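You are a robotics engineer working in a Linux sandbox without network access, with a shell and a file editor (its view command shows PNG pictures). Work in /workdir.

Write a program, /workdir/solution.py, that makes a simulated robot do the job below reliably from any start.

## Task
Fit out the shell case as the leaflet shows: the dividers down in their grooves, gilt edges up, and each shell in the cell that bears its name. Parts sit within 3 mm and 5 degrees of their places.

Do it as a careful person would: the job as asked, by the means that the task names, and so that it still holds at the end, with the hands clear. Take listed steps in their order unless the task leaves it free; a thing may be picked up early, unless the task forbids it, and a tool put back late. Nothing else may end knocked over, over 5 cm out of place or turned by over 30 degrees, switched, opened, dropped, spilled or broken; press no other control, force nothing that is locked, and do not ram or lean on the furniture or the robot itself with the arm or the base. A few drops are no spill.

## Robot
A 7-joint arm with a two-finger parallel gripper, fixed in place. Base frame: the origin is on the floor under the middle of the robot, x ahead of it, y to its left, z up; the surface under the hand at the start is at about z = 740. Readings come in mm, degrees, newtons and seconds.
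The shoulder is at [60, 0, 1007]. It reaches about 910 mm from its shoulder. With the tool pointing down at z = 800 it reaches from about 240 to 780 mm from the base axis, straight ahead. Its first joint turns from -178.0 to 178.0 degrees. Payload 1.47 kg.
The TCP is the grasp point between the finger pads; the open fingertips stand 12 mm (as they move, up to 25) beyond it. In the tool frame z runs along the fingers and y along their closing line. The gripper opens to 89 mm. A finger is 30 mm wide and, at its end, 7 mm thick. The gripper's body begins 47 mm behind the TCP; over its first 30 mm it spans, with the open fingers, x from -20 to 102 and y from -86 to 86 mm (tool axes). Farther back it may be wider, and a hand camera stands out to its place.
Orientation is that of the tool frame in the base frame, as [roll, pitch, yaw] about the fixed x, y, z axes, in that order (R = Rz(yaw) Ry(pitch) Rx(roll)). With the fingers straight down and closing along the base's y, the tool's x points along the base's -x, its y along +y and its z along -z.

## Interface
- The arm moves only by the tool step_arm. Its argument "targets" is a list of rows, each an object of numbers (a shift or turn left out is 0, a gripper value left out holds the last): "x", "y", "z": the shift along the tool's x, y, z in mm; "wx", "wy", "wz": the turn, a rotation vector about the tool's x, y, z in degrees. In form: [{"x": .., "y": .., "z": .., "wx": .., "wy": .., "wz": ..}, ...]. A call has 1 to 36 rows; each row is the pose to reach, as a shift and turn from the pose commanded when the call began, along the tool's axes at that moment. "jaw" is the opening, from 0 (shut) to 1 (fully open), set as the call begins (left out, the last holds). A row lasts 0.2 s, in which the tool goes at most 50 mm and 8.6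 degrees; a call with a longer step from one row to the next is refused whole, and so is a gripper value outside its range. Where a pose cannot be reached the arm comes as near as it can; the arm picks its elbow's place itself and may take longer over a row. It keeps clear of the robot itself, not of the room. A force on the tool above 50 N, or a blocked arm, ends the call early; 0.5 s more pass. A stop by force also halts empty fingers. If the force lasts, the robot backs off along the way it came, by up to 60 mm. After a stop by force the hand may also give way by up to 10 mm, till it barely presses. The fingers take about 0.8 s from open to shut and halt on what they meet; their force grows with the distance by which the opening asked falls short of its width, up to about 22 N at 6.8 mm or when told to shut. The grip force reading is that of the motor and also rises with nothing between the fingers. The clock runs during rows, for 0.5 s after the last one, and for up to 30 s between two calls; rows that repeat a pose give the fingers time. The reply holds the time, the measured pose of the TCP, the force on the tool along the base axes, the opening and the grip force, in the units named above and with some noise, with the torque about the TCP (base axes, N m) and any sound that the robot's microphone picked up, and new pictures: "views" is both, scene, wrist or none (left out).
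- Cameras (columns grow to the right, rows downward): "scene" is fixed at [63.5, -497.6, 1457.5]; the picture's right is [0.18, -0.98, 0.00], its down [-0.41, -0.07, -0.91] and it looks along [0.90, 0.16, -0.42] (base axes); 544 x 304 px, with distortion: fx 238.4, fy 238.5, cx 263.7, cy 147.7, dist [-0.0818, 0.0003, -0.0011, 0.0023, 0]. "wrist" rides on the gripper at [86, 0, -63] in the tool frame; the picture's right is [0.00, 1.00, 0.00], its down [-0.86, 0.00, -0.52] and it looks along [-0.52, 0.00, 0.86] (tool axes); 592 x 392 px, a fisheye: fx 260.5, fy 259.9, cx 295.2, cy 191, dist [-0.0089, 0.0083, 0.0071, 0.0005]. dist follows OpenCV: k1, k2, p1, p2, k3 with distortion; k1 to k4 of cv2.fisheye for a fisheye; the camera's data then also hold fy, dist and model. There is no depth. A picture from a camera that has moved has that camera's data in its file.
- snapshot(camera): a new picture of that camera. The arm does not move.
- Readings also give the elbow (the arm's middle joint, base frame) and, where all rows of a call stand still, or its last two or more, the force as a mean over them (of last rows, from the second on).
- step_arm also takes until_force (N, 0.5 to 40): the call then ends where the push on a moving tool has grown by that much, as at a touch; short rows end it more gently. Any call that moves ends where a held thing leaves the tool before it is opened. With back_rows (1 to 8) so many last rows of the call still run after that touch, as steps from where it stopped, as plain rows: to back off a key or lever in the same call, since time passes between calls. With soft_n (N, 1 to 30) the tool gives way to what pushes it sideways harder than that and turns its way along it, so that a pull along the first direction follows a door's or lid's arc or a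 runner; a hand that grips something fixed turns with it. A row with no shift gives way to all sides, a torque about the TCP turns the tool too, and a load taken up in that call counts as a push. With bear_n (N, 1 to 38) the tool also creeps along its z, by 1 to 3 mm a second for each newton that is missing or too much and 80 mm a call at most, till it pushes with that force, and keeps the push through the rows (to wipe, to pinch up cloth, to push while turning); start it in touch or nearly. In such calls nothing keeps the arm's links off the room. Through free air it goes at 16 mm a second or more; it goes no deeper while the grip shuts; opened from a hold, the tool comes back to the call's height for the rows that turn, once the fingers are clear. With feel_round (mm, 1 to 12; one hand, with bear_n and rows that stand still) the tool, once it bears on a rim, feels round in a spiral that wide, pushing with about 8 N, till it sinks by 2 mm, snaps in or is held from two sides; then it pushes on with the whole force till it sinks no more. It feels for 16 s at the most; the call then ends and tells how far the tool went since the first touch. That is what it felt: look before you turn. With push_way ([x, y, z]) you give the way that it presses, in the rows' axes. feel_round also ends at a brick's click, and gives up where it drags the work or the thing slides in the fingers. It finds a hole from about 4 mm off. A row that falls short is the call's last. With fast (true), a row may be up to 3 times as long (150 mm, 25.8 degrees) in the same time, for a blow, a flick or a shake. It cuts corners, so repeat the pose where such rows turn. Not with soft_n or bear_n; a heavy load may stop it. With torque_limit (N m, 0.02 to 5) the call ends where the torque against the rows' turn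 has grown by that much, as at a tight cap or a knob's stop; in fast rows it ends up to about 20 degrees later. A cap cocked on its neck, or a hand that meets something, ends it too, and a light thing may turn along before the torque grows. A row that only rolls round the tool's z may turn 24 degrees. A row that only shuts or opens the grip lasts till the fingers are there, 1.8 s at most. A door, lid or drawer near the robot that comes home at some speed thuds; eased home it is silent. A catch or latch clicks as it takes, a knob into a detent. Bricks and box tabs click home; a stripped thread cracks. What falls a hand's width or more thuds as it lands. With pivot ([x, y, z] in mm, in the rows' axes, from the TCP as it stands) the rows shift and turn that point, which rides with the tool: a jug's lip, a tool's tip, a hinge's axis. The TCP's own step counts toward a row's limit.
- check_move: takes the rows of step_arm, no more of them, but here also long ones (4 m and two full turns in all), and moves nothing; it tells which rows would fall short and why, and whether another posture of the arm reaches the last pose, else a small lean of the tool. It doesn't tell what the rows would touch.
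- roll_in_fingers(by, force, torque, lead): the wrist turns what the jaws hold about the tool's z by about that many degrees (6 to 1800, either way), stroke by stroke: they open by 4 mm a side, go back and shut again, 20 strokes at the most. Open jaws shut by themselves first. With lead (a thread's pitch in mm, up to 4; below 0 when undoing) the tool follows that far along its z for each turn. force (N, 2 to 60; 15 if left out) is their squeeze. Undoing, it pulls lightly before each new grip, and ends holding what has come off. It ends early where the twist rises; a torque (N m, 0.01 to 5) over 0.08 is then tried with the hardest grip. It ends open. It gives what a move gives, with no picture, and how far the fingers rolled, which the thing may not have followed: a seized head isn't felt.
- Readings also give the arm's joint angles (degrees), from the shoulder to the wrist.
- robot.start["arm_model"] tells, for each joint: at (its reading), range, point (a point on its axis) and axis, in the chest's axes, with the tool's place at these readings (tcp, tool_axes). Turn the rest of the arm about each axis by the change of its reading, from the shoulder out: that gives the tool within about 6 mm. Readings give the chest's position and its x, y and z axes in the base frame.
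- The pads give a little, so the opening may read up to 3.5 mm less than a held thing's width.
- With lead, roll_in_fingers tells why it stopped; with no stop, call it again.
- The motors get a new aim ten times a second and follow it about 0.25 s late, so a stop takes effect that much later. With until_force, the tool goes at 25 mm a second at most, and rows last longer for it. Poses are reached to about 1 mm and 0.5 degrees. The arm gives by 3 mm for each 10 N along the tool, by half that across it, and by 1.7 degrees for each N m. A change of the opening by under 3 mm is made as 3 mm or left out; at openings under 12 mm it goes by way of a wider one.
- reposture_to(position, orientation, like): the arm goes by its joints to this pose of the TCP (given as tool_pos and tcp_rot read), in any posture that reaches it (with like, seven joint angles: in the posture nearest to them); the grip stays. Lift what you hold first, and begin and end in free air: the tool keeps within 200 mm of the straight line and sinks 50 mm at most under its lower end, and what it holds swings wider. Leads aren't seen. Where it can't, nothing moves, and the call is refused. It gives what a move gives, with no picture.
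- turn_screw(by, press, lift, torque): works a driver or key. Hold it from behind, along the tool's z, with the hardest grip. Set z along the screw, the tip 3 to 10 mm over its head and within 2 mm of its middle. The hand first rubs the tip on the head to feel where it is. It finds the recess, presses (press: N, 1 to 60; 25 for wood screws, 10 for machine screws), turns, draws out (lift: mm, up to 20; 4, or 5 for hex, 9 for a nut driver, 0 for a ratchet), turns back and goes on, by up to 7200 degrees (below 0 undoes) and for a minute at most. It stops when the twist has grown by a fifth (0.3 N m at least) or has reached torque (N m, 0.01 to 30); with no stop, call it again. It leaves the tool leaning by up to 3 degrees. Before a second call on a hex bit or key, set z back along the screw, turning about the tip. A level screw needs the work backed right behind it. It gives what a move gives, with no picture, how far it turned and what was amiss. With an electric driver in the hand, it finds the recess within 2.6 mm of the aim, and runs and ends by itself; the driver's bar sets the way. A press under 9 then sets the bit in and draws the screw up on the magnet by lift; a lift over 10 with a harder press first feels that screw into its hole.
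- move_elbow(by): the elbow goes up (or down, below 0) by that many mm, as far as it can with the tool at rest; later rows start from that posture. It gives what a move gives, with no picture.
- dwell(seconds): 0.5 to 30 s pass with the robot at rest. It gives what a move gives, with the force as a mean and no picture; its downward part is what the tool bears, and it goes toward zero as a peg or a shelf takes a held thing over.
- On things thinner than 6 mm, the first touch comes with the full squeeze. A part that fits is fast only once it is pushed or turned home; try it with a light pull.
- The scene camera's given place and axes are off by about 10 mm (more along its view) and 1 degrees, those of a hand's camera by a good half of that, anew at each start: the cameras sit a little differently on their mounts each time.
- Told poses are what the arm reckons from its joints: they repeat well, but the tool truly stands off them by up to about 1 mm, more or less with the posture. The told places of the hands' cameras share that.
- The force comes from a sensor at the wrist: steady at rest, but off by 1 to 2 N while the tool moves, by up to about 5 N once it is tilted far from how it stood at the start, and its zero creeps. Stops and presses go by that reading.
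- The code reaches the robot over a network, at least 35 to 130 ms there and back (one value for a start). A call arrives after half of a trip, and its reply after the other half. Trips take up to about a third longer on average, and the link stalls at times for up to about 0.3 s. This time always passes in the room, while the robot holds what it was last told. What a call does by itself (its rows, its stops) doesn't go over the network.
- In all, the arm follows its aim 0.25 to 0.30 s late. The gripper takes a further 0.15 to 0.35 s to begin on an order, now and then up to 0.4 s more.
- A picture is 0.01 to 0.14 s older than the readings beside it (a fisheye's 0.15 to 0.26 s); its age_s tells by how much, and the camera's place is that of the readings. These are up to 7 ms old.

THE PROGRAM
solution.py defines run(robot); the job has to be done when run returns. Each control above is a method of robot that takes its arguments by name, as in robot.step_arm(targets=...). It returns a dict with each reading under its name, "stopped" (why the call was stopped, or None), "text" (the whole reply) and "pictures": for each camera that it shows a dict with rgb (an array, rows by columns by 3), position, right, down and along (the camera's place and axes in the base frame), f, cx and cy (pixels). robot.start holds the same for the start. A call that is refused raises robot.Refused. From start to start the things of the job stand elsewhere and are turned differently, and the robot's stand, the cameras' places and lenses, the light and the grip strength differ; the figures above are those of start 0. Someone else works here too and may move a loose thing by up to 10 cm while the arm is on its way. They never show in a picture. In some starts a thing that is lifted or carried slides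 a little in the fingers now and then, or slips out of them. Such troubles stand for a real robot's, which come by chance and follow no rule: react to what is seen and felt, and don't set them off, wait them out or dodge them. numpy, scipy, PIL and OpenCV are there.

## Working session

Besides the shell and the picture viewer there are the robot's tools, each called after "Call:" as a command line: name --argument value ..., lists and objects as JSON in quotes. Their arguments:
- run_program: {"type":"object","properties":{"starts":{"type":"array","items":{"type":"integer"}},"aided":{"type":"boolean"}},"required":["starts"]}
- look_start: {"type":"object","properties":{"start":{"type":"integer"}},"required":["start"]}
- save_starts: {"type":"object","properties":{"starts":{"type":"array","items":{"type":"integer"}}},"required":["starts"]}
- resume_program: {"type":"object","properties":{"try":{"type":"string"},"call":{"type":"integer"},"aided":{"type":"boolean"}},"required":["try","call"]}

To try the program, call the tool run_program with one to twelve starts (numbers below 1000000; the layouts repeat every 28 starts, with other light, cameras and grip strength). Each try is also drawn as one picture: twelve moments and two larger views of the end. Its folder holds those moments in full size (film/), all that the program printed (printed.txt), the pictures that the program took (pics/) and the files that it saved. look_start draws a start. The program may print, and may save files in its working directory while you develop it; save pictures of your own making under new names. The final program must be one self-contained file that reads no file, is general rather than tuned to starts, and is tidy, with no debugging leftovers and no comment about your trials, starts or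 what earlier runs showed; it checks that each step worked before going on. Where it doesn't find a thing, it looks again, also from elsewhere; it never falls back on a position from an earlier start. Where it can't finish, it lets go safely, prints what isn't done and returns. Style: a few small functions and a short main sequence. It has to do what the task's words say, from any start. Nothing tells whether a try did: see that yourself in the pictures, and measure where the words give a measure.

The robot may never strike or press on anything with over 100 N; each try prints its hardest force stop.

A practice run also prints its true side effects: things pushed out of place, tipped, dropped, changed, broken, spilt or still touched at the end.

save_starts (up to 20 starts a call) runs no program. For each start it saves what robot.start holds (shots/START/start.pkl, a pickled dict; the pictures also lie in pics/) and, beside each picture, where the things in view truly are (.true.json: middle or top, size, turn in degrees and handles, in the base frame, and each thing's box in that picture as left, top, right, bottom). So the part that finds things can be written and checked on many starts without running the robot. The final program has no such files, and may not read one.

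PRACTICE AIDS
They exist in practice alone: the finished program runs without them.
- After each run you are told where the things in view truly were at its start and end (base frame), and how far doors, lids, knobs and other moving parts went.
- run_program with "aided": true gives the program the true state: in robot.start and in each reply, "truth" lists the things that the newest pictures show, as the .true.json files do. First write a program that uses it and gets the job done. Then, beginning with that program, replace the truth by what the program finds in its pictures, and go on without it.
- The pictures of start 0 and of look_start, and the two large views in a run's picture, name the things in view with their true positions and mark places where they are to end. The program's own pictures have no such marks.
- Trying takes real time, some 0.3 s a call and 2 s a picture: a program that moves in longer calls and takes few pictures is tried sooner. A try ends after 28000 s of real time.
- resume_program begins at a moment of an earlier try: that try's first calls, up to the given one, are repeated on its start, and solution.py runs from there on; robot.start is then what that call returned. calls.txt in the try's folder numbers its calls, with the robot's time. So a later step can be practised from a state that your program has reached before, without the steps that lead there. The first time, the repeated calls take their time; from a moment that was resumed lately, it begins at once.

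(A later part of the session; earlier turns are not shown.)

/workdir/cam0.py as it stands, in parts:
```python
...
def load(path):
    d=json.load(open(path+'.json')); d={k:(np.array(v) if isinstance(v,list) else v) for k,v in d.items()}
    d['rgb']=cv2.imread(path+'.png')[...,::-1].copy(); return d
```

```bash
cd /workdir && cat src/f_shellmove.py src/x_main.py src/dev.py build.sh resume.sh
```

```text
# ---------------------------------------------------------------- moving the shells

LAY = -4.0
PLAY = 2.5


def shell_place(case, shell, lay=LAY):
    """Where the leaflet shows the shell: in the middle of its cell, a little below the name."""
    middle = (shell.outline.min(axis=0) + shell.outline.max(axis=0)) / 2
    return compose(case, pose_of(shell.cell[0] - middle[0], shell.cell[1] + lay, FLOOR - RIM))


class Grip:
    """A hold on a shell: the tool's pose in the shell's frame, with the tips on the ground.

    A slender shell that is taken askew turns square to the fingers as they close.
    """

    def __init__(self, shell, turn, pitch):
        square = pose_of(0, 0, 0, 180 * round(turn / 180) if shell.slender else turn)
        spots = to_local(square, shell.outline[shell.outline[:, 0] > shell.waist])
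        right, left = (spots[side > side.max() - 0.2].mean(axis=0) for side in (-spots[:, 1], spots[:, 1]))
        spread, (ahead, aside, _) = abs(left[0] - right[0]), (left + right) / 2
        behind = min(shell.level / np.tan(np.radians(2 * pitch + 0.01)), 15)
        slack = max(min(behind - 8 - spread / 2, abs(ahead)), 0)
        if shell.waist > -30:
            ahead, slack = (shell.waist + 15) * heading(square[3])[0], 0
        middle = moved(square, ahead - slack * np.sign(ahead), aside, turn=turn - square[3])
        spots = to_local(middle, shell.outline)
        self.skew, self.width = abs(turn - square[3]), left[1] - right[1]
        self.span = 2 * np.abs(spots[np.abs(spots[:, 0]) < 22, 1]).max()
        self.sound = self.skew <= 54 and spread <= 2 * behind + 3
        self.pose = compose(moved(middle, -behind) + pose_of(0, 0, 0, 0, pitch),
                            pose_of(15, 0, tip_length(self.width)))

    def on(self, pose):
        return unwound(compose(pose, self.pose))


def first_clear(start, end, gap, obstacles, margin=0.5):
    """The first pose on the way from start to end at which the hand is clear; or None."""
    poses = np.linspace(start, end, int(2 * np.linalg.norm((end - start)[:3])) + 2)
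    return next((pose for pose in poses if clearance(pose, gap, obstacles) > margin), None)


def surroundings(bench, shell):
    """Everything that the hand has to keep off while it handles this shell."""
    others = [box(pose, *np.abs(other.outline[:, :2]).max(axis=0) + 1, other.height)
              for other, pose in bench.shells.items()
              if other is not shell and not in_case(bench.case, pose[:3])]
    return walls(bench.case) + others + [box(bench.rack_middle, 90, 100, 15)]


def opening(bench, shell, pose, grip):
    """How wide the fingers can be as they come down for this grip; None if they cannot come."""
    tool, obstacles = grip.on(pose), surroundings(bench, shell)
    if all(bench.allows(tool + up * UP, grip.span + 10) for up in (0, 50)):
        for room in (10, 7, 4):
            if all(clearance(tool + up * UP, grip.span + room, obstacles) > room / 5 - 0.7
                   for up in (0, 15, 30)):
                return grip.span + room
    return None


def entry(bench, shell, grip):
    """The lowest tool pose in the shell's cell at which the fingers can let go; or None."""
    tool = grip.on(shell_place(bench.case, shell, -1 if shell.slender else -2.5))
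    tool = first_clear(tool, tool + (30 if shell.wide else 0) * UP, grip.width + PLAY - 1,
                       walls(bench.case), 0.3)
    if tool is not None and all(bench.allows(tool + up * UP, grip.width) for up in (0, 40)):
        return tool
    return None


def direct_grip(bench, shell, pose):
    """A grip that takes the shell from this pose straight to its place; or None."""
    for pitch in (0, 10, 20):
        grips = [Grip(shell, turn, pitch) for turn in shell.holds]
        grips = [grip for grip in grips if grip.sound and opening(bench, shell, pose, grip)
                 and entry(bench, shell, grip) is not None]
        if grips:
            return min(grips, key=lambda grip: abs(wrap(grip.on(pose)[3] - azimuth(pose))))
    return None


def spare_grips(bench, shell, pose):
    """All grips that can take the shell from this pose, the surest first."""
    grips = [(pitch, Grip(shell, turn, pitch))
             for turn in range(0, 360, 18) for pitch in range(0, 51, 10)]
    grips.sort(key=lambda item: item[0] + 1.5 * item[1].skew)
    return (grip for _, grip in grips if grip.sound and opening(bench, shell, pose, grip))


def take_shell(bench, shell, pose, grip):
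    """Feel for the ground on both sides of the shell, grip it and lift it over the case's rim."""
    arm, tool, gap = bench.arm, grip.on(pose), opening(bench, shell, pose, grip)
    shorter = (tip_length(grip.width) - tip_length(gap)) * np.cos(np.radians(tool[4]))
    arm.open_to(gap)
    bench.travel(tool + 35 * UP, RIM + 40)
    ground = arm.feel_down(tool - shorter * UP, 3)
    if ground > 2:
        raise Trouble(f"the fingers came down on something by the {shell.name}")
    arm.go(tool + (ground + shell.hover) * UP)
    close_on(bench, grip.width - 9, f"the {shell.name}")
    dbg('  took', shell.name, 'turn', grip.pose[3], 'pitch', round(grip.pose[4]), 'w', round(grip.width, 1), 'open', round(gap, 1), 'gap', arm.gap, 'ground', round(ground, 1), arm.reply['force'])
    arm.go(tool + 48 * UP, 10)
    if not arm.holding:
        raise Trouble(f"the {shell.name} slipped out")


def come_free(arm, rest):
    """Withdraw from a cell, but not while a finger leans on a divider and would lift it."""
    for _ in range(3):
        push = (arm.force - rest) @ axes(arm.aim)[:, 1]
        if abs(push) < 0.8:
            break
        dbg('  unload', round(push, 1))
        arm.slide(moved(arm.aim, left=0.5 * np.sign(push)))
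    withdraw(arm)


def lay_in_cell(bench, shell, grip):
    """Lay the held shell in its place, or let it go as low over it as the fingers fit."""
    arm = bench.arm
    for _ in range(3):
        tool = entry(bench, shell, grip)
        if tool is None:
            break
        bench.travel(grip.on(shell_place(bench.case, shell)) + 42 * UP, 0)
        before = bench.case
        if not sees_case(bench, arm.look()):
            find_case(bench)
            continue
        tool, place = entry(bench, shell, grip), grip.on(shell_place(bench.case, shell))
        if tool is None:
            break
        bench.shells[shell] = shell_place(bench.case, shell)
        arm.go(np.r_[tool[:2], place[2] + 36, tool[3:]])
        rest, height = arm.force, arm.feel_down(tool, 0 if shell.wide else 3)
        dbg('  laid', 'case', (bench.case - before)[[0, 1, 3]], 'drop', round(tool[2] - place[2], 1), 'met', round(height, 1), arm.reply['force'], arm.gap)
        if height > 5:
            raise Trouble(f"the {shell.name} does not go into its cell")
        tool = tool + height * UP
        place = np.r_[place[:2], tool[2:]]
        if not shell.wide:
            holding, leaving = (first_clear(place, tool, arm.gap + play, walls(bench.case), 0.2)
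                                for play in (0, PLAY))
            arm.go(tool if holding is None else holding)
            tool = tool if leaving is None else leaving
        arm.open_to(arm.gap + PLAY, tool)
        return come_free(arm, rest)
    raise Trouble(f"the cell of the {shell.name} is out of reach")


def free_spots(bench, shell, view):
    """Bare places on the table, well within reach, the nearest to the shell first."""
    spots = [pose_of(*(SHOULDER[:2] + out * heading(way)), TABLE)
             for out in range(360, 601, 40) for way in range(-40, 41, 5)]
    taken = [pose for other, pose in bench.shells.items() if other is not shell]
    for spot in sorted(spots, key=lambda spot: distance(spot, bench.shells[shell])):
        around = grid(spot, 45, 45, 5)
        if (all(distance(spot, pose) > 80 for pose in taken) and not in_case(bench.case, spot[:3], 70)
                and np.mean(CLOTH(view.colours(around)) * view.sees(around) > 0.3) > 0.97):
            yield spot


def restage(bench, shell, pose):
    """Lay the shell on a bare place, turned so that it can be taken straight to its cell."""
    arm, yaw = bench.arm, bench.case[3]
    view = bench.look_down(pose_of(*(SHOULDER[:2] + 480 * heading(azimuth(pose))), 0), 280)
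    spots = list(itertools.islice(free_spots(bench, shell, view), 5))
    for grip in spare_grips(bench, shell, pose):
        for spot, turn in itertools.product(spots, sorted(range(-180, 180, 30), key=abs)):
            goal = moved(spot, turn=pose[3] + turn)
            square = moved(goal, turn=wrap(grip.pose[3], 180) * shell.slender)
            if opening(bench, shell, goal, grip) and all(
                    direct_grip(bench, shell, moved(square, turn=t)) for t in (-25, 0, 25)):
                take_shell(bench, shell, pose, grip)
                bench.travel(grip.on(goal) + 48 * UP, 0)
                bench.shells[shell] = goal
                arm.feel_down(grip.on(goal), 3)
                arm.open_to(arm.gap + 8)
                return withdraw(arm)
    raise Trouble(f"there is no way to take hold of the {shell.name}")


def pinches(bench, shell, pose, goal):
    """Ways to draw the shell to the goal by its flanks: worth, gap, width, first and last pose."""
    off, obstacles = relative(pose, goal), walls(bench.case)
    twist, shift = np.clip(wrap(off[3]), -30, 30), np.hypot(*off[:2])
    for turn in range(0, 360, 180 if shell.slender else 18):
        grip = Grip(shell, turn, 0)
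        ends = [grip.on(pose), grip.on(np.r_[goal[:3], pose[3] + twist, 0, 0])]
        ends[1][3] = ends[0][3] + twist
        gap = next((gap for gap in np.arange(grip.width + 8, 5, -1)
                    if all(clearance(end, gap, obstacles) > 1.3 for end in ends)), 0)
        if gap and all(bench.allows(end + up * UP, gap) for end in ends for up in (0, 40)):
            along = abs(heading(turn + 90) @ off[:2]) / max(shift, abs(twist), 1)
            yield min(gap / grip.width, 1.1) + 0.4 * along, gap, grip.width, *ends


def draw_shell(bench, shell, pose, goal):
    """Pinch the shell in its cell as low down as the fingers fit, and draw it to the goal."""
    arm, ways = bench.arm, list(pinches(bench, shell, pose, goal))
    if not ways:
        raise Trouble(f"the {shell.name} cannot be reached in its cell")
    _, gap, width, start, end = best_of(ways)
    arm.open_to(gap)
    bench.travel(start + 32 * UP, RIM + 40)
    rest = arm.force
    arm.slide(start - 2 * UP, 1.5, until_force=2.5)
    height = arm.pose[2] - start[2]
    if height < shell.height + 2:
        down = (height - 0.5) * UP if height > 2 else max(shell.hover, 0) * UP
        arm.open_to(min(gap, width - 2) - 4, start + down)
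        f = arm.force - rest, arm.gap, arm.reply['grip_force']
        arm.follow(np.linspace(start, end, 9)[1:] + down)
        dbg('  draw', 'turn', round(wrap(start[3] - pose[3])), 'gap', round(gap, 1), round(width, 1), 'h', round(height, 1), *f, arm.force - rest)
        arm.open_to(min(arm.gap + PLAY, gap))
    else: dbg('  draw blocked', height)
    come_free(arm, rest)


def survey(bench, shells):
    """Look over the table from all stations, and note where each of the shells shows best."""
    views = [bench.look_from(pose) for pose in STATIONS]
    for shell in shells:
        spot = best_of(spot_shell(view, shell, lambda points: ~in_case(bench.case, points))
                       for view in views)[1]
        bench.shells[shell] = pose_of(*spot[:2], TABLE)


def locate_shell(bench, shell):
    """Measure the shell where it was last seen; if it is not there, look for it all over."""
    bench.arm.open_to(FULL_GAP)
    for attempt in range(3):
        near = bench.shells[shell]
        view = bench.look_down(near, 170)
        if in_case(bench.case, near[:3], 60) and not sees_case(bench, view):
            dbg('  case unseen')
            before, _ = bench.case, find_case(bench)
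            if in_case(before, near[:3]):
                near = compose(bench.case, relative(before, near))
            view = bench.look_down(near, 170)
        score, share, pose = measure_shell(view, shell, near)
        dbg(' see', shell.name, round(score, 2), round(share, 2), pose[:4])
        if score > 0.2 and share > 0.6:
            bench.shells[shell] = pose
            return pose
        survey(bench, [shell])
    raise Trouble(f"the {shell.name} is not to be seen")


def place_shell(bench, shell):
    """Move the shell until it is seen in its place. True if it was there already."""
    for moves in range(7):
        pose = locate_shell(bench, shell)
        off = relative(shell_place(bench.case, shell), pose)
        inside = in_case(bench.case, pose[:3])
        if inside: dbg('OFF', shell.name, off[:2], round(wrap(off[3]), 1))
        if np.hypot(*off[:2]) < 2 + 0.1 * moves and abs(wrap(off[3])) < 2.7 + 0.3 * moves:
            return moves == 0
        grip = np.hypot(*off[:2]) > 25 and direct_grip(bench, shell, pose)
        if grip:
            take_shell(bench, shell, pose, grip)
            lay_in_cell(bench, shell, grip)
        elif np.hypot(*off[:2]) < 25:
            draw_shell(bench, shell, pose, shell_place(bench.case, shell))
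        else:
            dbg(' restage', shell.name)
            restage(bench, shell, pose)
    raise Trouble(f"the {shell.name} does not stay in its place")


# ---------------------------------------------------------------- the job

def attempt(bench, step, *arguments, tries=3):
    """Run a step, anew after any trouble. Gives its result; raises the last trouble."""
    for left in reversed(range(tries)):
        try:
            return step(bench, *arguments)
        except Trouble as trouble:
            dbg('TROUBLE', trouble)
            let_go(bench)
            if not left:
                raise


def get_bearings(bench):
    views = [bench.look_from(pose) for pose in STATIONS[:2]][::-1]
    bench.leaflet = bench.seek("the leaflet", spot_leaflet, views=views)
    bench.case = bench.seek("the case", spot_case, views=views)
    calibrate(bench)


def lay_out_shells(bench):
    """Go through all shells once. Gives how many had to be moved, and what is amiss."""
    moved_ones, amiss = 0, []
    for shell in SHELLS:
        try:
            moved_ones += not attempt(bench, place_shell, shell, tries=2)
        except Trouble as trouble:
            amiss.append(str(trouble))
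    return moved_ones, amiss


def run(robot):
    bench = Bench(robot)
    try:
        attempt(bench, get_bearings)
        for index in range(len(GROOVES)):
            attempt(bench, fit_divider, index)
        bench.divided = True
        survey(bench, SHELLS)
        for _ in range(3):
            dbg('ROUND')
            changes, amiss = lay_out_shells(bench)
            if not changes:
                break
            for kind, groove in GROOVES[2:]:
                pressed_home(bench, kind, groove)
        print("Not done:", amiss) if amiss else print("Done.")
    except Trouble as trouble:
        print("Not done:", trouble)
    bench.arm.open_to(FULL_GAP)
    find_case(bench)

# ---- development hooks
import pickle, traceback
LOG = []
np.set_printoptions(precision=1, suppress=True, linewidth=200)
DBG = open('dbg.txt', 'w')
SPY = []
def dbg(*a): print(SPY[0].n, *a, file=DBG, flush=True)
KNOWN={'stopped','text','t','tool_pos','tcp_rot','force','ft_torque','finger_gap','grip_force','joint angles','elbow','chest position','chest axes','pictures','truth','mean force',"joints allow a turn about the tool's z of",'arm_model'}
class Spy:
    def __init__(s, robot):
        s._r = robot; s.start = robot.start; s.Refused = robot.Refused; s.n = 0; s.out = open('calls_log.txt', 'w')
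        LOG.append(('start', robot.start)); SPY[:] = [s]
    def __getattr__(s, name):
        f = getattr(s._r, name)
        def g(**kw):
            import sys
            fr = sys._getframe(1).f_locals
            r = f(**kw); s.n += 1
            st = [x.name for x in traceback.extract_stack()[:-1] if x.name not in ('follow', 'g', 'go', 'slide', '<genexpr>')]
            st = st[len(st) - st[::-1].index('run'):] if 'run' in st else st
            if 'tool_pos' in r:
                print(s.n, r['t'], '>'.join(st[-3:]), np.round(measured_pose(r), 1).tolist(), 'e', (np.round(measured_pose(r) - fr['poses'][-1], 1)[:4].tolist() if 'poses' in fr else ''), 'F', r['force'], r['ft_torque'], 'g', r['finger_gap'], r['grip_force'], 'j', [round(j) for j in r['joint angles']], {k: v for k, v in kw.items() if k not in ('targets', 'views')}, (r['stopped'] or '')[:60], [(k[:40], str(v)[:90]) for k, v in r.items() if k not in KNOWN and not k.startswith('stopped')] or '', file=s.out, flush=True)
            if BENCH: STATES[s.n] = state_of(BENCH[0])
            if r.get('pictures'): LOG.append(((s.n, st), dict(r, mount=fr['self'].mount.copy())))
            return r
        return g
BENCH, STATES = [], {}
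_told = told_mount
def told_mount(reply): return np.zeros(6) if 'STATE' in globals() else _told(reply)
_init = Bench.__init__
def _bench_init(self, robot):
    _init(self, robot); BENCH[:] = [self]
    if 'STATE' in globals():
        for k, v in STATE.items():
            if k == 'shells': self.shells = {q: np.array(v[q.name]) for q in SHELLS if q.name in v}
            elif k == 'mount': setattr(self.arm, k, np.array(v))
            else: setattr(self, k, np.array(v) if isinstance(v, list) else v)
        self.arm.aim = self.arm.pose
Bench.__init__ = _bench_init
def state_of(b):
    L = lambda v: np.round(v, 3).tolist() if isinstance(v, (np.ndarray, np.floating)) else v
    d = {k: L(v) for k, v in vars(b).items() if k not in ('arm', 'shells')}
    return dict(d, mount=L(b.arm.mount), shells={q.name: L(v) for q, v in b.shells.items()})
_run = run
def run(robot):
    try:
        _run(Spy(robot))
    finally:
        pickle.dump(LOG, open('log.pkl', 'wb')); pickle.dump(STATES, open('states.pkl', 'wb'))
#!/bin/bash
cd /workdir; cat src/[a-w]_*.py $1 src/dev.py > solution.py; python3 -m py_compile solution.py
#!/bin/bash
# resume.sh main run_dir call : builds solution.py with the bench state of that moment
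./build.sh $1
python - <<P >> solution.py
import pickle
print('STATE =', pickle.load(open('runs/$2/states.pkl','rb'))[$3])
P
```

```bash
cd /workdir && cat lib.py show.py cl.py draws.py; cat src/x_nudge.py src/x_ins.py; ls runs | tr '\n' ' '; ls runs/018_start0
```

```text
import glob
for f in sorted(glob.glob('src/[a-w]_*.py')): exec(compile(open(f).read(),f,'exec'))
from ds import *
np.set_printoptions(precision=2,suppress=True,linewidth=200)
Z=np.zeros(6)
def tpose(r,name,z=None):
    t=[q for q in r['truth'] if name in q['name']][0]
    return pose_of(*t['centre'][:2],t['centre'][2] if z is None else z,t['yaw'])
def dbg(*a): print(*a)
def RL(run,s):
    L=log(s,run); return {t[0]:(t[1],r) for t,r in L if t!='start'}
def VV(r): return View(r,r['mount'])
def draw(v,pts,col=(255,0,0),im=None,k=2):
    if im is None: im=cv2.resize(np.clip(v.rgb,0,255).astype(np.uint8),None,fx=k,fy=k,interpolation=cv2.INTER_CUBIC)
    for p in v.project(np.array(pts)): cv2.circle(im,(int(round((p[0]+.5)*k-.5)),int(round((p[1]+.5)*k-.5))),1,col,-1)
    return im
from lib import *
S={s.name.split()[0]:s for s in SHELLS}
def seen(run,s,k,name):
    import re
    l=[l for l in open(f'runs/{run}_start{s}/dbg.txt') if l.startswith(f'{k}  see {name}')][0]
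    p=[float(x) for x in re.search(r'\[(.*)\]',l)[1].split()]
    return VV(RL(run,s)[k][1]), pose_of(*p)
def crop(v,shell,pose,half=48,px=300,gain=1.3):
    p=pose_of(*pose[:2],pose[2]+shell.level,0); step=2*half/px
    im=np.clip(v.colours(grid(p,half,half,step))*gain,0,255).astype(np.uint8)[:px,:px].copy()
    for q in to_local(p,to_world(pose+shell.level*UP,shell.outline))[::2]: cv2.circle(im,(int((q[0]+half)/step),int((q[1]+half)/step)),1,(255,0,255),-1)
    return im[::-1].copy()
import sys,re
run,a,b=sys.argv[1],int(sys.argv[2]),int(sys.argv[3])
for l in open(f'runs/{run}/calls_log.txt'):
    n=int(l.split()[0])
    if a<=n<=b:
        l=re.sub(r'(\w+>)+(\w+>\w+)',r'\2',l.strip()); l=l.replace(', ',' ').replace('stopped in row','st').replace("{}","").replace('until_force','uf')
        if len(sys.argv)<5: l=re.sub(r' j \[[^\]]*\]','',l)
        print(l[:200])
import sys,re,glob,collections
out=collections.defaultdict(list)
for f in sorted(glob.glob(f'runs/{sys.argv[1]}_start*/dbg.txt')):
    s=f.split('start')[1].split('/')[0]; last=None; act=None
    for l in open(f):
        m=re.match(r'(\d+) OFF ([a-z ]+) \[ *(\S+) +(\S+) *\] (\S+)',l)
        if m:
            o=tuple(float(x) for x in m.groups()[2:])
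            if act and last and last[0]==m[2]: out[m[2]].append(f"S{s}@{m[1]} {last[1]}>{o} {act}".replace(', ',' '))
            last=(m[2],o); act=None
        m=re.match(r'\d+ +draw turn (\S+) gap (\S+) \S+ h (\S+) .*?\] (\S+) (\S+)',l)
        if m: act=f't{m[1]} g{float(m[2]):.0f} h{float(m[3]):.0f} f{float(m[5]):.0f}'
        if 'draw blocked' in l: act='blocked'
for k in out:
    if len(sys.argv)<3 or k.split()[0] in sys.argv[2:]: print(k,len(out[k])); print('  '+'\n  '.join(out[k][:40]))

def see(bench, shell):
    bench.arm.open_to(FULL_GAP)
    near = shell_place(bench.case, shell)
    view = bench.look_down(near, 170)
    ok = sees_case(bench, view)
    score, share, pose = measure_shell(view, shell, near)
    off = relative(shell_place(bench.case, shell), pose); off[3] = wrap(off[3])
    return pose, off[[0, 1, 3]], (ok, round(score, 2), round(share, 2))

def draw2(bench, shell, pose, goal, variant):
    arm, ways = bench.arm, list(pinches(bench, shell, pose, goal))
    _, gap, width, start, end = best_of(ways)
    arm.open_to(gap)
    bench.travel(start + 32 * UP, RIM + 40)
    rest = arm.force
    arm.slide(start - 2 * UP, 1.5, until_force=2.5)
    height = arm.pose[2] - start[2]
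    down = height * UP
    if variant == 0:
        arm.follow(np.linspace(start, end, 7)[1:] + down)
    elif variant == 1:
        arm.follow(np.linspace(start, end, 7)[[0, 0, 0, 1, 2, 3, 4, 5, 6]] + down, bear_n=2)
    elif variant == 2:
        arm.follow(np.linspace(start, end, 7)[[0, 0, 0, 1, 2, 3, 4, 5, 6]] + down, bear_n=5)
    info = round(wrap(start[3] - pose[3])), round(gap, 1), round(height, 1), round(arm.pose[2] - start[2], 1), round((arm.force - rest)[2], 1)
    arm.aim = arm.pose
    come_free(arm, rest)
    return info

def run(robot):
    bench = Bench(robot)
    find_case(bench)
    S = {s.name.split()[0]: s for s in SHELLS}
    rng = np.random.default_rng(1); R = []
    for name in NAMES:
        shell = S[name]
        pose, off, q = see(bench, shell)
        for i in range(N):
            to = np.r_[rng.uniform(-3, 3), rng.uniform(-1.5, 3), rng.uniform(-6, 6)] * (i % 2)
            v = i // 2 % 3
            try: info = draw2(bench, shell, pose, moved(shell_place(bench.case, shell), to[0], to[1], turn=to[2]), v)
            except (Trouble, ValueError) as t: info = str(t)
            pose, off2, q = see(bench, shell)
            dbg(name, v, *info, 'want', to - off, 'err', off2 - to, '' if q[0] and q[2] > .7 else q)
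            R.append((name, v, info, to - off, off2 - off)); off = off2
    pickle.dump(R, open('res.pkl', 'wb'))
NAMES = ('starfish', 'cowrie', 'whelk', 'scallop'); N = 18
def start_up(robot):
    bench = Bench(robot)
    views = [bench.look_from(p) for p in STATIONS[:2]]
    bench.leaflet = bench.seek("the leaflet", spot_leaflet, views=views[::-1])
    bench.case = bench.seek("the case", spot_case, views=views[::-1])
    calibrate(bench)
    return bench
def run(robot):
    np.set_printoptions(precision=2, suppress=True, linewidth=200)
    bench = start_up(robot); arm = bench.arm
    print('case', bench.case, 'mount', arm.mount, 'leaf', bench.leaflet)
    for kind, groove in GROOVES:
        D = racked_dividers(bench); bench.rack = D[0][1]
        div = max([p for k, p in D if k == kind], key=lambda p: distance(p, SHOULDER))
        grip, pick = plan_divider(bench, kind, div, groove)
        print(len(D), kind, div, grip, pick)
        arm.open_to(DIVIDER_GAP + 20)
        v = bench.look_from(pick + 60 * UP)
        d2 = measure_divider(v, kind, div); print('again', d2)
        div = div if d2 is None else d2
        pick = gripping_poses(bench, div, grip)[0]
        arm.open_to(DIVIDER_GAP)
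        arm.go(pick + 30 * UP); arm.go(pick, 10)
        arm.open_to(0)
        held = compose(inverse(arm.pose), div); held[3] = wrap(held[3], 180)
        held = inverse(grip)
        arm.go(pick + 15 * UP, 5); arm.go(pick + 60 * UP, 15)
        def measure():
            v = arm.look()
            sh, p = fit([v], divider_edges(kind), compose(v.tool, held), [4, 2, 4, 1, 2, 0], (10, 5, 3))
            h = compose(inverse(v.tool), p); print(' held', round(sh, 2), compose(grip, h), arm.gap)
            return v, h
        measure()
        put = gripping_poses(bench, compose(bench.case, groove), grip)[0]
        arm.travel(put + 45 * UP, CRUISE)
        for up in (45, 33):
            v, held = measure(); c0 = bench.case
            print(' case', sees_case(bench, v), bench.case - c0)
            seat = compose(bench.case, groove); now = compose(v.tool, held); seat[3] = now[3] + wrap(seat[3] - now[3], 180)
            print(' off', compose(inverse(seat), now))
            put = compose(seat, inverse(held))
            arm.go(put + 33 * UP, 10)
        for up in (31, 29, 28, 27, 26, 25, 23, 20, 17, 15, 14, 13, 12, 10, 6, 3, 1, 0, -1):
            arm.follow([put + up * UP] * 4)
            off = compose(inverse(seat), compose(arm.pose, held))
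            R = axes(seat)
            print('  ', up, off, np.array(arm.reply['force']) @ R, np.array(arm.reply['ft_torque']) @ R)
            if np.linalg.norm(arm.reply['force']) > 10: break
        measure()
        arm.open_to(14); arm.go(put + 60 * UP, 15); arm.open_to(FULL_GAP)
        v = find_case(bench)
        p = measure_divider(v, kind, compose(bench.case, groove))
        print(' seated', None if p is None else compose(inverse(compose(bench.case, groove)), p))
002_start1 004_start0 005_start0 006_start0 007_start1 007_start13 007_start15 007_start17 007_start2 007_start25 007_start27 007_start3 007_start4 007_start5 007_start7 007_start9 008_start1 009_start2 010_start2 011_start1 012_start1 012_start4 012_start5 012_start7 013_start1 013_start4 013_start5 013_start7 014_start5 015_start5 016_start5 017_start5 018_start0 018_start1 018_start10 018_start11 018_start12 018_start2 018_start3 018_start5 018_start6 018_start8 019_start0 020_start0 021_start0 calls.txt
calls_log.txt
dbg.txt
film
film.png
log.pkl
pics
printed.txt
solution.py
states.pkl
```

View /workdir/start0/pics/000_scene.png

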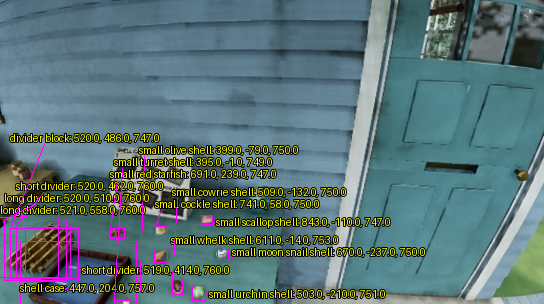

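View /workdir/runs/018_start0/film.png

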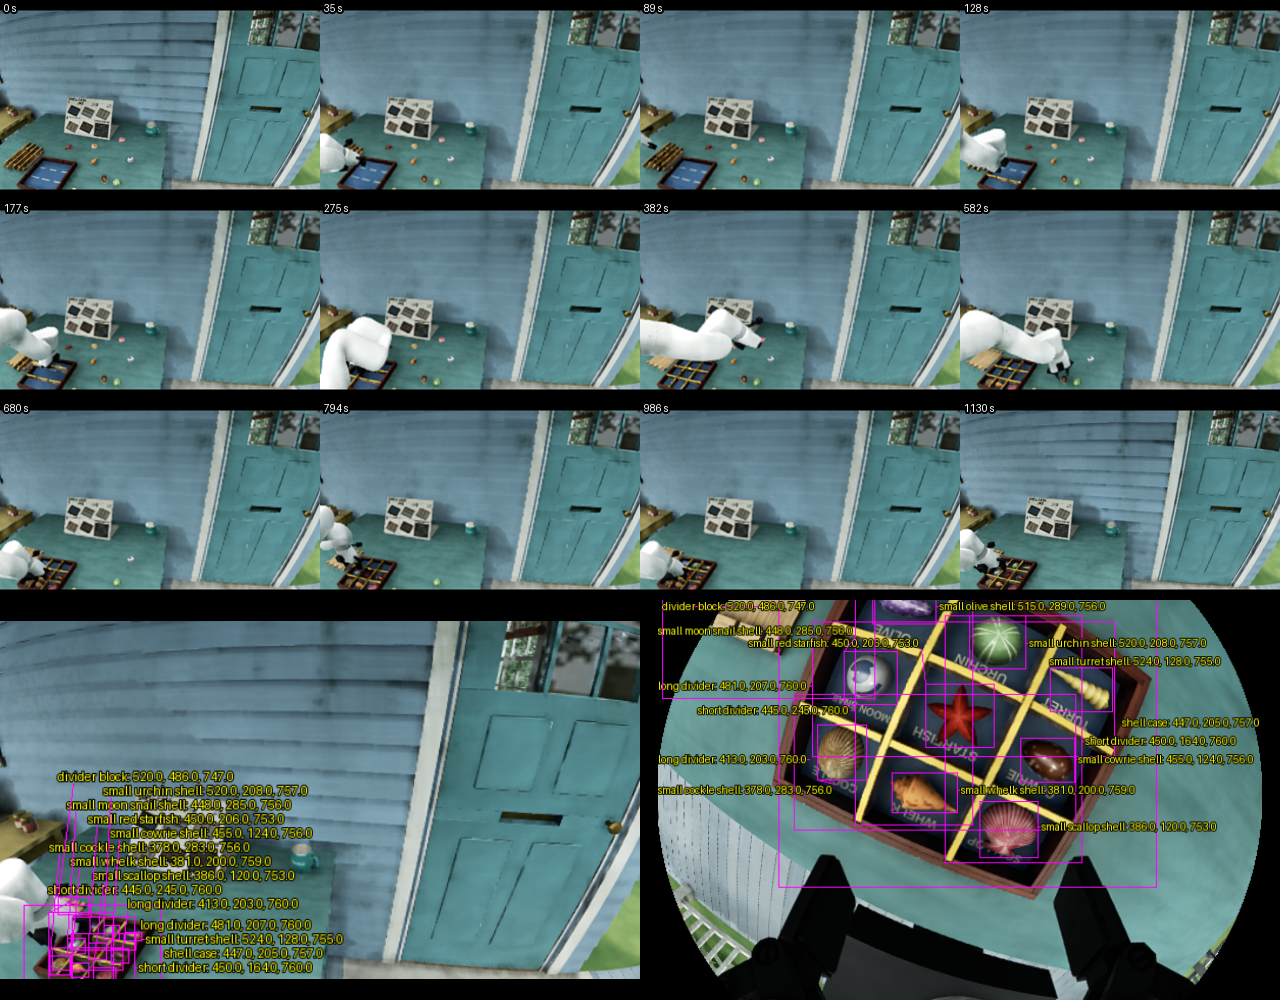

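```bash
cd /workdir && cat runs/018_start0/dbg.txt | cut -c1-170 | head -150; tail -2 runs/018_start0/calls_log.txt | cut -c1-100
```

```text
71 held [ 0.2  0.1 -0.   0.1 -0.  -0. ] 6.0
75   lower (0, 0) 0.7 [0.2, -0.8, 0.6] [0.03, 0.05, -0.02]
89 pressed -0.1
89 seated [ 0.2 -0.3  0.   0.  -0.   0. ]
116 held [-0.4  0.2 -0.   0.1 -0.   0. ] 6.0
120   lower (0, 0) -0.1 [-1.5, -1.7, 3.8] [0.37, 0.12, -0.06]
132 pressed -0.4
132 seated [-0.3 -0.2  0.   0.1 -0.   0. ]
154 TROUBLE the arm stopped on its way: stopped in row 3: the held thing left the tool; the commanded pose is now the measured one
182 held [ 0.3  0.   0.   0.1 -0.   0. ] 6.0
186   lower (0, 0) -0.6 [-0.1, -0.7, 1.4] [0.04, -0.07, -0.01]
202 pressed -0.4
202 seated [ 0.2 -0.4  0.   0.  -0.   0. ]
229 held [-0.1 -0.1 -0.   0.2 -0.  -0. ] 6.0
233   lower (0, 0) -0.2 [0.6, -0.4, 0.6] [0.05, 0.1, 0.01]
245 pressed -0.2
245 seated [-0.4 -0.2  0.  -0.1 -0.   0. ]
262 ROUND
266  see scallop 0.52 0.97 [ 842.5 -109.9  740.   322.9]
266  restage scallop
280   took scallop turn 36.0 pitch 20 w 53.9 open 63.9 gap 53.2 ground 0.1 [0.1, -0.3, 2.3]
291  see scallop 0.57 0.97 [ 650.5 -104.8  740.   713.6]
298   took scallop turn 270.0 pitch 0 w 54.3 open 64.3 gap 54.5 ground -0.1 [1.1, -0.3, 2.7]
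304   laid case [ 0.  -0.1 -0. ] drop 19.7 met 0.1 [0.2, -0.4, 0.5] 54.5
311  see scallop 0.46 0.97 [385.  120.2 746.7 455.1]
311 OFF scallop [0.2 1.6] 1.7
318  see whelk 0.8 0.97 [611.2 -14.2 740.  523. ]
325   took whelk turn 180.0 pitch 0 w 29.9 open 39.9 gap 27.6 ground -0.1 [0.3, -0.6, 0.3]
331   laid case [ 0.4 -0.4 -0. ] drop 0.0 met 1.6 [0.1, -0.7, 1.3] 27.6
339  see whelk 0.69 0.99 [380.3 199.4 746.7  93.4]
339 OFF whelk [-1.6  1.3] -0.1
346  see cockle 0.75 1.0 [741.4  57.8 740.    2.7]
353   took cockle turn 90.0 pitch 0 w 43.8 open 53.8 gap 42.8 ground -0.0 [-0.3, -0.6, 3.0]
359   laid case [ 0.9 -0.2 -0. ] drop 0.0 met -0.7 [0.4, -0.5, 0.4] 42.8
369  see cockle 0.67 0.86 [377.3 282.9 746.7 453.1]
369 OFF cockle [ 0.8 -0.3] -0.4
376  see cowrie 0.47 1.0 [ 508.8 -131.3  740.   579.6]
383   took cowrie turn 180.0 pitch 0 w 30.5 open 40.5 gap 31.6 ground 0.1 [0.2, -0.7, 0.5]
389   laid case [-0.3 -0.2 -0. ] drop 0.0 met 1.9 [0.6, -0.7, 0.6] 31.6
391   unload -1.5
398  see cowrie 0.3 1.0 [451.8 123.3 746.7 453.5]
398 OFF cowrie [-0.5  3.4] 0.1
404   draw turn 0 gap 24.5 30.5 h 10.7 [-0.5 -0.3  1.5] 24.8 19.2 [-0.9 -0.1  0.5]
411  see cowrie 0.32 1.0 [454.2 123.6 746.7 813. ]
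411 OFF cowrie [-0.2  0.9] -0.3
418  see starfish 0.59 0.97 [689.6 241.8 740.  287.7]
425   took starfish turn 72.0 pitch 0 w 51.1 open 61.1 gap 54.0 ground 0.0 [0.6, -0.5, 1.2]
432   laid case [ 0.3 -0.1  0.1] drop 27.5 met -0.3 [0.3, -0.5, 0.1] 54.0
439  see starfish 0.47 0.94 [441.9 206.2 746.7 807. ]
439 OFF starfish [4.2 8.4] -6.5
445   draw turn -72 gap 38.0 52.0 h 7.3 [-0.5  0.1  3.5] 34.0 0.1 [-1.4  1.2  2.3]
452  see starfish 0.5 0.9 [ 446.6  203.2  746.7 1167.3]
452 OFF starfish [1.  4.2] -6.1
459   draw turn 90 gap 43.3 49.3 h 5.1 [-0.5 -0.1  2.6] 39.6 0.8 [-2.2 -0.6  3.2]
467  see starfish 0.52 0.9 [ 448.3  203.1  746.7 1532.2]
467 OFF starfish [0.6 2.5] -1.2
474   draw turn 90 gap 43.3 49.3 h 5.1 [ 0.  -0.8  2. ] 39.6 1.5 [-2.5 -0.5  3.9]
482  see starfish 0.49 0.93 [ 448.8  203.4  746.7 1894.1]
482 OFF starfish [0.9 2. ] 0.7
489  see moon snail 0.66 0.93 [ 669.3 -237.5  740.   444.7]
496   took moon snail turn 270.0 pitch 0 w 39.8 open 49.8 gap 39.2 ground -0.1 [0.3, -0.7, 0.0]
502   laid case [ 0.4 -0.4  0. ] drop 0.0 met 1.8 [0.3, -0.7, 0.5] 39.2
510  see moon snail 0.54 0.89 [447.1 285.5 746.7 815.4]
510 OFF moon snail [-0.2 -0.8] 2.0
517  see turret 0.68 0.97 [393.9  -0.7 740.  537.7]
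524   took turret turn 180.0 pitch 0 w 17.8 open 29.8 gap 16.4 ground -0.1 [0.4, -0.6, 0.3]
530   laid case [-0.7  0.1  0.1] drop 0.0 met 1.5 [0.3, -0.6, 0.6] 16.4
538  see turret 0.55 0.99 [523.8 129.1 746.7  93.4]
538 OFF turret [1.3 0.3] 0.1
545  see urchin 0.6 1.0 [ 503.  -210.4  740.   240.9]
552   took urchin turn 90.0 pitch 0 w 41.8 open 51.8 gap 40.7 ground -0.0 [0.3, -0.6, 0.3]
559   laid case [-0.1 -0.   0.1] drop 0.0 met 4.8 [-0.1, -0.5, 0.4] 40.5
568  see urchin 0.52 0.92 [519.9 208.3 746.7 453.8]
568 OFF urchin [-0.4 -0.3] 0.4
575  see olive 0.51 0.97 [398.3 -78.6 740.   17.2]
582   took olive turn 0.0 pitch 0 w 22.0 open 32.0 gap 20.4 ground -0.1 [0.3, -0.7, 0.4]
588   laid case [ 0.4 -0.2  0. ] drop 0.0 met 1.2 [0.2, -0.7, 0.5] 20.4
596  see olive 0.44 0.94 [514.8 288.8 746.7  94.3]
596 OFF olive [-0.9  0.2] 0.8
603 pressed -0.3
611 pressed -0.2
611 ROUND
616  see scallop 0.49 0.97 [384.8 120.3 746.7 814.9]
616 OFF scallop [0.2 1.6] 1.5
621  see whelk 0.67 1.0 [380.5 199.6 746.7  93.4]
621 OFF whelk [-1.4  1.3] -0.1
628  see cockle 0.68 0.88 [377.7 282.6 746.7 813.3]
628 OFF cockle [ 0.8 -0.4] -0.1
635  see cowrie 0.25 1.0 [ 454.5  123.9  746.7 1173. ]
635 OFF cowrie [-0.3  0.8] -0.4
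642  see starfish 0.43 0.93 [ 448.8  203.3  746.7 2253.9]
642 OFF starfish [1. 2.] 0.5
649   draw turn 90 gap 42.3 49.3 h 5.0 [ 0.  -0.1  3.5] 38.8 0.1 [-1.9  0.5  3.6]
657  see starfish 0.53 0.96 [ 449.4  203.9  746.7 2615.1]
657 OFF starfish [1.4 1.3] 1.7
664  see moon snail 0.53 0.81 [ 446.8  285.5  746.7 1175.8]
664 OFF moon snail [-0.2 -0.8] 2.4
671  see turret 0.59 0.96 [523.9 129.1 746.7  93.5]
671 OFF turret [1.2 0.2] 0.2
678  see urchin 0.52 0.93 [520.  208.5 746.7 813.4]
678 OFF urchin [-0.4 -0.3] -0.0
685  see olive 0.44 0.96 [514.8 288.7 746.7  94.5]
685 OFF olive [-1.   0.3] 1.1
692 pressed -0.4
700 pressed -0.3
700 ROUND
705  see scallop 0.46 0.97 [ 385.   120.3  746.7 1175.1]
705 OFF scallop [0.2 1.5] 1.7
710  see whelk 0.68 1.0 [380.5 199.7 746.7  93.4]
710 OFF whelk [-1.4  1.4] -0.0
717  see cockle 0.66 0.89 [ 377.6  282.6  746.7 1172.7]
717 OFF cockle [ 0.8 -0.3] -0.8
724  see cowrie 0.28 1.0 [ 454.3  123.7  746.7 1172.2]
724 OFF cowrie [-0.3  0.9] -1.2
731  see starfish 0.46 0.93 [ 449.5  203.9  746.7 2975. ]
731 OFF starfish [1.4 1.4] 1.6
738  see moon snail 0.54 0.79 [ 447.3  285.6  746.7 1895.3]
738 OFF moon snail [-0.1 -1. ] 1.9
745  see turret 0.59 0.96 [523.9 129.4 746.7  93.5]
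745 OFF turret [1.2 0.2] 0.1
752  see urchin 0.51 0.92 [ 519.9  208.6  746.7 1173.9]
752 OFF urchin [-0.4 -0.2] 0.5
759  see olive 0.45 0.97 [514.8 288.9 746.7  94.3]
759 OFF olive [-1.   0.1] 0.9
762 1128.5 look_down>look_from>travel [388.4, 172.7, 887.5, 28.0, 15.4, 0.1] e [0.5, -0.6, 0.6, 0.1]
763 1129.5 look_down>look_from>look [388.6, 172.8, 887.4, 28.1, 15.1, -0.0] e [0.6, -0.3, 0.3, 0.2] 
```

```bash
cd /workdir && for f in $(grep -l "held thing left" runs/*/calls_log.txt); do r=$(echo $f | cut -d/ -f2); for n in $(grep "held thing left" $f | cut -d' ' -f1); do echo "== $r $n"; python cl.py $r $((n-2)) $n | cut -c1-190; done; done 2>&1 | head -60; ls runs/018_start0/film; python - <<'P'
import json,glob
f=sorted(glob.glob('shots/0/*true.json')+glob.glob('shots/0/pics/*true.json'))
print(f); 
d=json.load(open(f[0])); print(json.dumps(d)[:1200])
P
```

```text
== 009_start2 62
60 95.7 run>run><genexpr> [312.0 9.9 765.9 -35.1 -0.0 0.1] F [-0.6 0.4 0.1] [-0.06 -0.09 0.0] g 66.8 0.0 
61 97.8 run>open_to [314.5 8.9 773.8 -35.2 0.5 0.2] F [-4.7 0.7 19.3] [-0.04 0.02 -0.01] g 35.2 25.1 {'jaw': 0.0}
62 98.7 run>run><genexpr> [309.3 10.5 782.7 -34.8 -0.4 -0.2] F [-0.3 0.2 -0.4] [-0.01 -0.03 0.0] g 18.9 1.7  st 2: the held thing left the tool; the commande
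== 010_start2 63
61 96.3 run>run><genexpr> [312.2 8.9 764.3 -34.4 0.1 -0.2] F [-0.6 0.0 -0.6] [0.01 -0.08 0.0] g 66.0 0.1 
62 98.8 run>open_to [314.9 8.5 771.7 -34.6 0.3 0.1] F [-3.3 -0.7 19.0] [-0.06 0.02 0.0] g 39.6 25.1 {'jaw': 0.0}
63 99.8 run>run><genexpr> [309.8 9.6 781.3 -34.6 -0.2 -0.1] F [-0.3 0.1 -0.3] [-0.01 -0.04 0.0] g 25.2 1.6  st 2: the held thing left the tool; the commande
== 010_start2 78
76 120.7 run>run><genexpr> [311.9 11.6 765.5 -34.0 -0.0 0.0] F [-0.5 -0.4 0.1] [0.06 -0.07 0.0] g 66.0 0.0 
77 122.8 run>open_to [313.9 11.1 772.5 -34.1 0.4 0.2] F [-3.9 -0.5 18.4] [-0.04 0.12 -0.01] g 38.1 25.1 {'jaw': 0.0}
78 123.8 run>run><genexpr> [309.0 11.3 782.2 -33.6 -0.3 -0.2] F [-0.5 0.0 -0.4] [0.02 -0.07 0.0] g 14.5 2.2  st 2: the held thing left the tool; the commande
== 010_start2 125
123 191.0 run>run><genexpr> [309.6 5.6 762.2 -54.9 -0.0 0.1] F [-0.6 0.0 -0.3] [0.0 -0.08 0.0] g 62.7 0.0   [('stops so far' '1 the hardest at 50 N')]
124 193.2 run>open_to [309.7 5.6 762.6 -54.9 -0.0 0.0] F [-0.5 -0.3 2.2] [0.01 0.03 0.0] g 51.7 28.1 {'jaw': 0.0}  [('stops so far' '1 the hardest at 50 N')]
125 194.4 run>run><genexpr> [309.4 5.3 787.4 -54.9 0.1 0.1] F [-0.5 0.2 -0.8] [-0.02 -0.05 0.0] g 40.0 0.2  st 3: the held thing left the tool; the commande [('stops so far' '1 the hardest a
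== 010_start2 177
175 271.9 run>travel><genexpr> [700.4 -135.5 801.2 66.8 0.0 -0.3] F [-0.2 0.2 -0.6] [-0.02 -0.04 0.01] g 60.9 0.1   [('stops so far' '2 the hardest at 50 N')]
176 273.3 run>run><genexpr> [700.3 -136.4 764.4 66.8 -0.0 -0.2] F [-0.4 -0.1 -0.5] [0.02 -0.06 0.01] g 60.9 0.0   [('stops so far' '2 the hardest at 50 N')]
177 276.4 run>open_to [703.9 -137.2 777.9 67.1 0.4 -0.9] F [-0.5 0.2 0.2] [-0.03 -0.08 0.0] g 0.0 20.8 {'jaw': 0.0} st 1: the held thing left the tool; the commande [('stops so far' '2 the h
== 010_start2 209
207 320.1 run>run><genexpr> [702.0 -135.7 766.2 67.4 -0.1 -0.0] F [-0.5 -0.2 -0.2] [0.02 -0.08 0.01] g 60.9 0.1   [('stops so far' '2 the hardest at 50 N')]
208 322.6 run>open_to [706.3 -135.8 777.9 67.3 0.3 -0.8] F [-0.5 -0.6 13.1] [-0.04 -0.09 0.01] g 0.0 22.4 {'jaw': 0.0}  [('stops so far' '2 the hardest at 50 N')]
209 323.6 run>run><genexpr> [699.3 -134.7 781.4 67.8 -0.3 0.6] F [-0.4 0.0 -0.7] [0.01 -0.06 0.01] g 0.0 20.4  st 2: the held thing left the tool; the commande [('stops so far' '2 the hardes
== 010_start2 271
269 407.9 run>travel><genexpr> [677.4 -117.5 798.3 -31.7 0.1 0.0] F [-0.3 -0.2 -0.7] [0.03 -0.05 0.01] g 62.4 0.0   [('stops so far' '2 the hardest at 50 N')]
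270 409.1 run>run><genexpr> [677.7 -117.8 762.8 -31.7 0.1 0.0] F [-1.1 0.4 -0.6] [-0.07 -0.17 0.0] g 62.7 0.1   [('stops so far' '2 the hardest at 50 N')]
271 411.2 run>open_to [677.1 -118.0 764.9 -31.7 0.2 0.0] F [-0.9 0.2 1.1] [-0.05 -0.09 0.0] g 32.8 27.8 {'jaw': 0.0} st 2: the held thing left the tool; the commande [('stops so far' '2 the 
== 010_start2 308
306 456.9 run>run><genexpr> [540.3 -37.2 769.1 -58.3 -0.2 -0.0] F [-0.4 0.0 -0.5] [-0.01 -0.08 0.01] g 55.6 0.1   [('stops so far' '2 the hardest at 50 N')]
307 459.1 run>open_to [541.4 -37.9 773.1 -58.3 -0.2 0.3] F [-1.5 0.9 7.4] [-0.02 -0.03 -0.01] g 34.9 27.5 {'jaw': 0.0}  [('stops so far' '2 the hardest at 50 N')]
308 460.1 run>run><genexpr> [539.8 -37.5 790.2 -58.2 -0.0 0.1] F [-0.2 0.9 -0.4] [-0.13 -0.04 0.0] g 0.0 13.8  st 3: the held thing left the tool; the commande [('stops so far' '2 the hardes
== 010_start2 375
373 549.4 run>run><genexpr> [716.4 -39.9 770.8 -6.1 -0.0 0.2] F [-0.1 0.1 -0.1] [-0.03 -0.04 0.01] g 51.7 0.0   [('stops so far' '2 the hardest at 50 N')]
374 550.8 run>open_to [716.4 -39.9 772.0 -6.1 0.1 0.2] F [0.0 -0.4 1.7] [0.07 -0.06 0.01] g 36.0 28.7 {'jaw': 0.0}  [('stops so far' '2 the hardest at 50 N')]
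375 551.8 run>run><genexpr> [716.8 -39.7 796.9 -6.0 0.1 0.2] F [0.0 -0.4 -0.1] [0.05 -0.02 0.01] g 0.0 22.6  st 3: the held thing left the tool; the commande [('stops so far' '2 the hardest 
== 013_start4 467
465 691.5 look_from>travel [666.0 382.0 848.4 -1.4 10.1 0.2] e [-0.4 -0.4 -1.6 -0.1] F [-0.3 -0.4 -0.5] [0.06 -0.08 0.01] g 54.3 22.3 
466 694.4 look_from>travel [549.3 277.6 876.3 29.4 24.9 -0.0] e [0.1 0.1 -0.3 -0.1] F [-0.8 -0.3 -0.8] [0.07 -0.16 0.0] g 54.3 27.3 
467 695.5 look_from>look [549.2 277.4 876.1 29.4 24.9 -0.0] e [-0.0 -0.1 -0.4 -0.1] F [-0.7 -0.6 -0.7] [0.1 -0.15 0.0] g 42.9 0.0  st 2: the held thing left the tool; the commande
== 013_start4 1151
1149 1772.1 place_shell>take_shell [514.3 303.0 772.3 -0.5 -0.1 -0.0] e [0.1 0.5 0.1 -0.0] F [-0.3 -0.1 -1.3] [0.01 -0.06 0.0] g 46.0 0.1 
1150 1773.5 close_on>open_to [514.4 303.1 772.4 -0.5 -0.1 -0.0] e [0.2 0.6 0.2 -0.0] F [-0.2 -0.3 -1.1] [0.04 -0.04 0.0] g 40.7 21.6 {'jaw': 0.3685393258426966}
1151 1775.1 place_shell>take_shell [514.1 302.9 819.1 -0.5 -0.1 -0.0] e [-0.1 0.4 0.4 -0.0] F [0.0 0.0 -1.4] [0.02 -0.03 -0.02] g 31.9 0.1  st 5: the held thing left the tool; the commande
== 013_start7 96
94 141.6 attempt>fit_divider [557.1 283.6 794.6 8.8 19.9 -0.1] e [-0.7 0.2 0.0 0.1] F [0.0 0.1 -0.4] [-0.02 -0.02 -0.03] g 6.1 27.0 
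95 142.8 attempt>fit_divider [557.7 282.8 830.1 8.8 19.8 -0.1] e [-0.1 -0.6 0.5 0.1] F [-0.1 -0.2 -0.4] [0.02 -0.02 -0.01] g 6.1 27.7 
96 144.7 aim_divider>travel [564.6 138.9 829.6 -42.1 19.8 0.1] e [-6.3 136.0 0.6 47.7] F [0.0 -0.1 -0.1] [-0.01 0.0 -0.01] g 0.0 23.1  st 7: the held thing left the tool; the commande
== 014_start5 84
82 1288.3 press [414.6 203.8 784.2 93.4 -0.1 -0.0] e [0.2 0.4 1.6 -0.2] F [-0.7 -0.1 2.2] [-0.01 -0.05 0.0] g 28.4 0.7 
83 1291.2 press [414.5 204.2 783.6 83.5 0.2 -0.2] e [0.1 0.6 1.0 -0.1] F [-1.3 -0.3 2.9] [-0.03 -0.07 0.0] g 29.7 9.0 
84 1292.0 press>withdraw [414.9 203.6 800.8 83.6 0.1 -0.2] e [0.5 0.0 -13.2 0.0] F [-0.2 0.0 0.4] [0.0 -0.04 -0.01] g 21.4 0.2  st 2: the held thing left the tool; the commande
== 015_start5 225
223 1562.8 draw_shell>travel [575.6 203.0 801.9 -123.2 -0.0 0.2] e [-0.2 0.3 0.7 0.1] F [-0.4 0.1 0.6] [-0.03 -0.07 0.02] g 44.9 0.0 
224 1567.4 draw_shell [575.4 203.6 775.5 -123.1 -0.0 0.2] e [-0.4 0.9 3.8 0.2] F [-0.8 0.2 1.1] [-0.01 -0.05 0.02] g 44.9 0.1 {'uf': 2.5} st 20: the force on the tool changed by as much
225 1569.8 draw_shell>open_to [575.9 203.4 776.7 -123.3 0.2 0.0] e [0.1 0.7 1.7 -0.0] F [-1.0 0.0 1.0] [-0.01 -0.06 0.02] g 41.2 0.6 {'jaw': 0.4573393726475581} st 2: the held thing left the
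== 018_start0 154
152 228.7 close_on>open_to [516.9 461.7 779.4 -0.8 20.1 -0.1] e [0.1 -0.1 -0.2 -0.0] F [0.1 -0.4 0.9] [0.05 0.05 -0.02] g 6.0 21.0 {'jaw': 0.0}
153 229.8 attempt>fit_divider [516.7 461.6 794.2 -0.8 20.0 -0.1] e [-0.1 -0.2 -0.4 -0.0] F [0.2 -0.4 0.2] [0.05 0.08 -0.01] g 6.0 21.5 
154 231.2 attempt>fit_divider [516.3 461.3 829.2 -0.8 20.1 -0.1] e [-0.5 -0.5 -0.4 -0.0] F [0.3 -0.3 0.4] [0.04 0.07 -0.01] g 0.0 17.9  st 3: the held thing left the tool; the commande
00_0s.png
01_35s.png
02_89s.png
03_128s.png
04_177s.png
05_275s.png
06_382s.png
07_582s.png
08_680s.png
09_794s.png
10_986s.png
11_1130s.png
['shots/0/pics/000_scene.true.json', 'shots/0/pics/000_wrist.true.json']
{"time_s": 0.0, "things": [{"name": "shell case", "centre": [447.0, 204.0, 757.0], "size": [260.0, 224.0, 34.0], "yaw": 93.0, "tilt": 0, "foot_top_z": [740.0, 774.0], "box": [20, 241, 136, 326]}, {"name": "long divider", "centre": [521.0, 558.0, 760.0], "size": [245.0, 6.0, 28.0], "yaw": -1.0, "tilt": 0, "foot_top_z": [746.0, 774.0], "box": [-3, 217, 58, 277]}, {"name": "long divider", "centre": [520.0, 510.0, 760.0], "size": [245.0, 6.0, 28.0], "yaw": -1.0, "tilt": 0, "foot_top_z": [746.0, 774.0], "box": [4, 219, 66, 280]}, {"name": "short divider", "centre": [520.0, 462.0, 760.0], "size": [209.0, 6.0, 28.0], "yaw": -1.0, "tilt": 0, "foot_top_z": [746.0, 774.0], "box": [16, 225, 70, 278]}, {"name": "short divider", "centre": [519.0, 414.0, 760.0], "size": [209.0, 6.0, 28.0], "yaw": -1.0, "tilt": 0, "foot_top_z": [746.0, 774.0], "box": [25, 227, 78, 281]}, {"name": "small scallop shell", "centre": [843.0, -110.0, 747.0], "size": [55.0, 49.0, 15.0], "yaw": -37.0, "tilt": 0, "foot_top_z": [740.0, 755.0], "box": [201, 215, 212, 224]}, {"name": "small whelk shell", "centre": [611.0, -14.0, 753.0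], "size": [58.0, 28.0, 27.0], "yaw": 163.0, "tilt": 0, "foot_top_z": [740.0, 767.0], "box":
```

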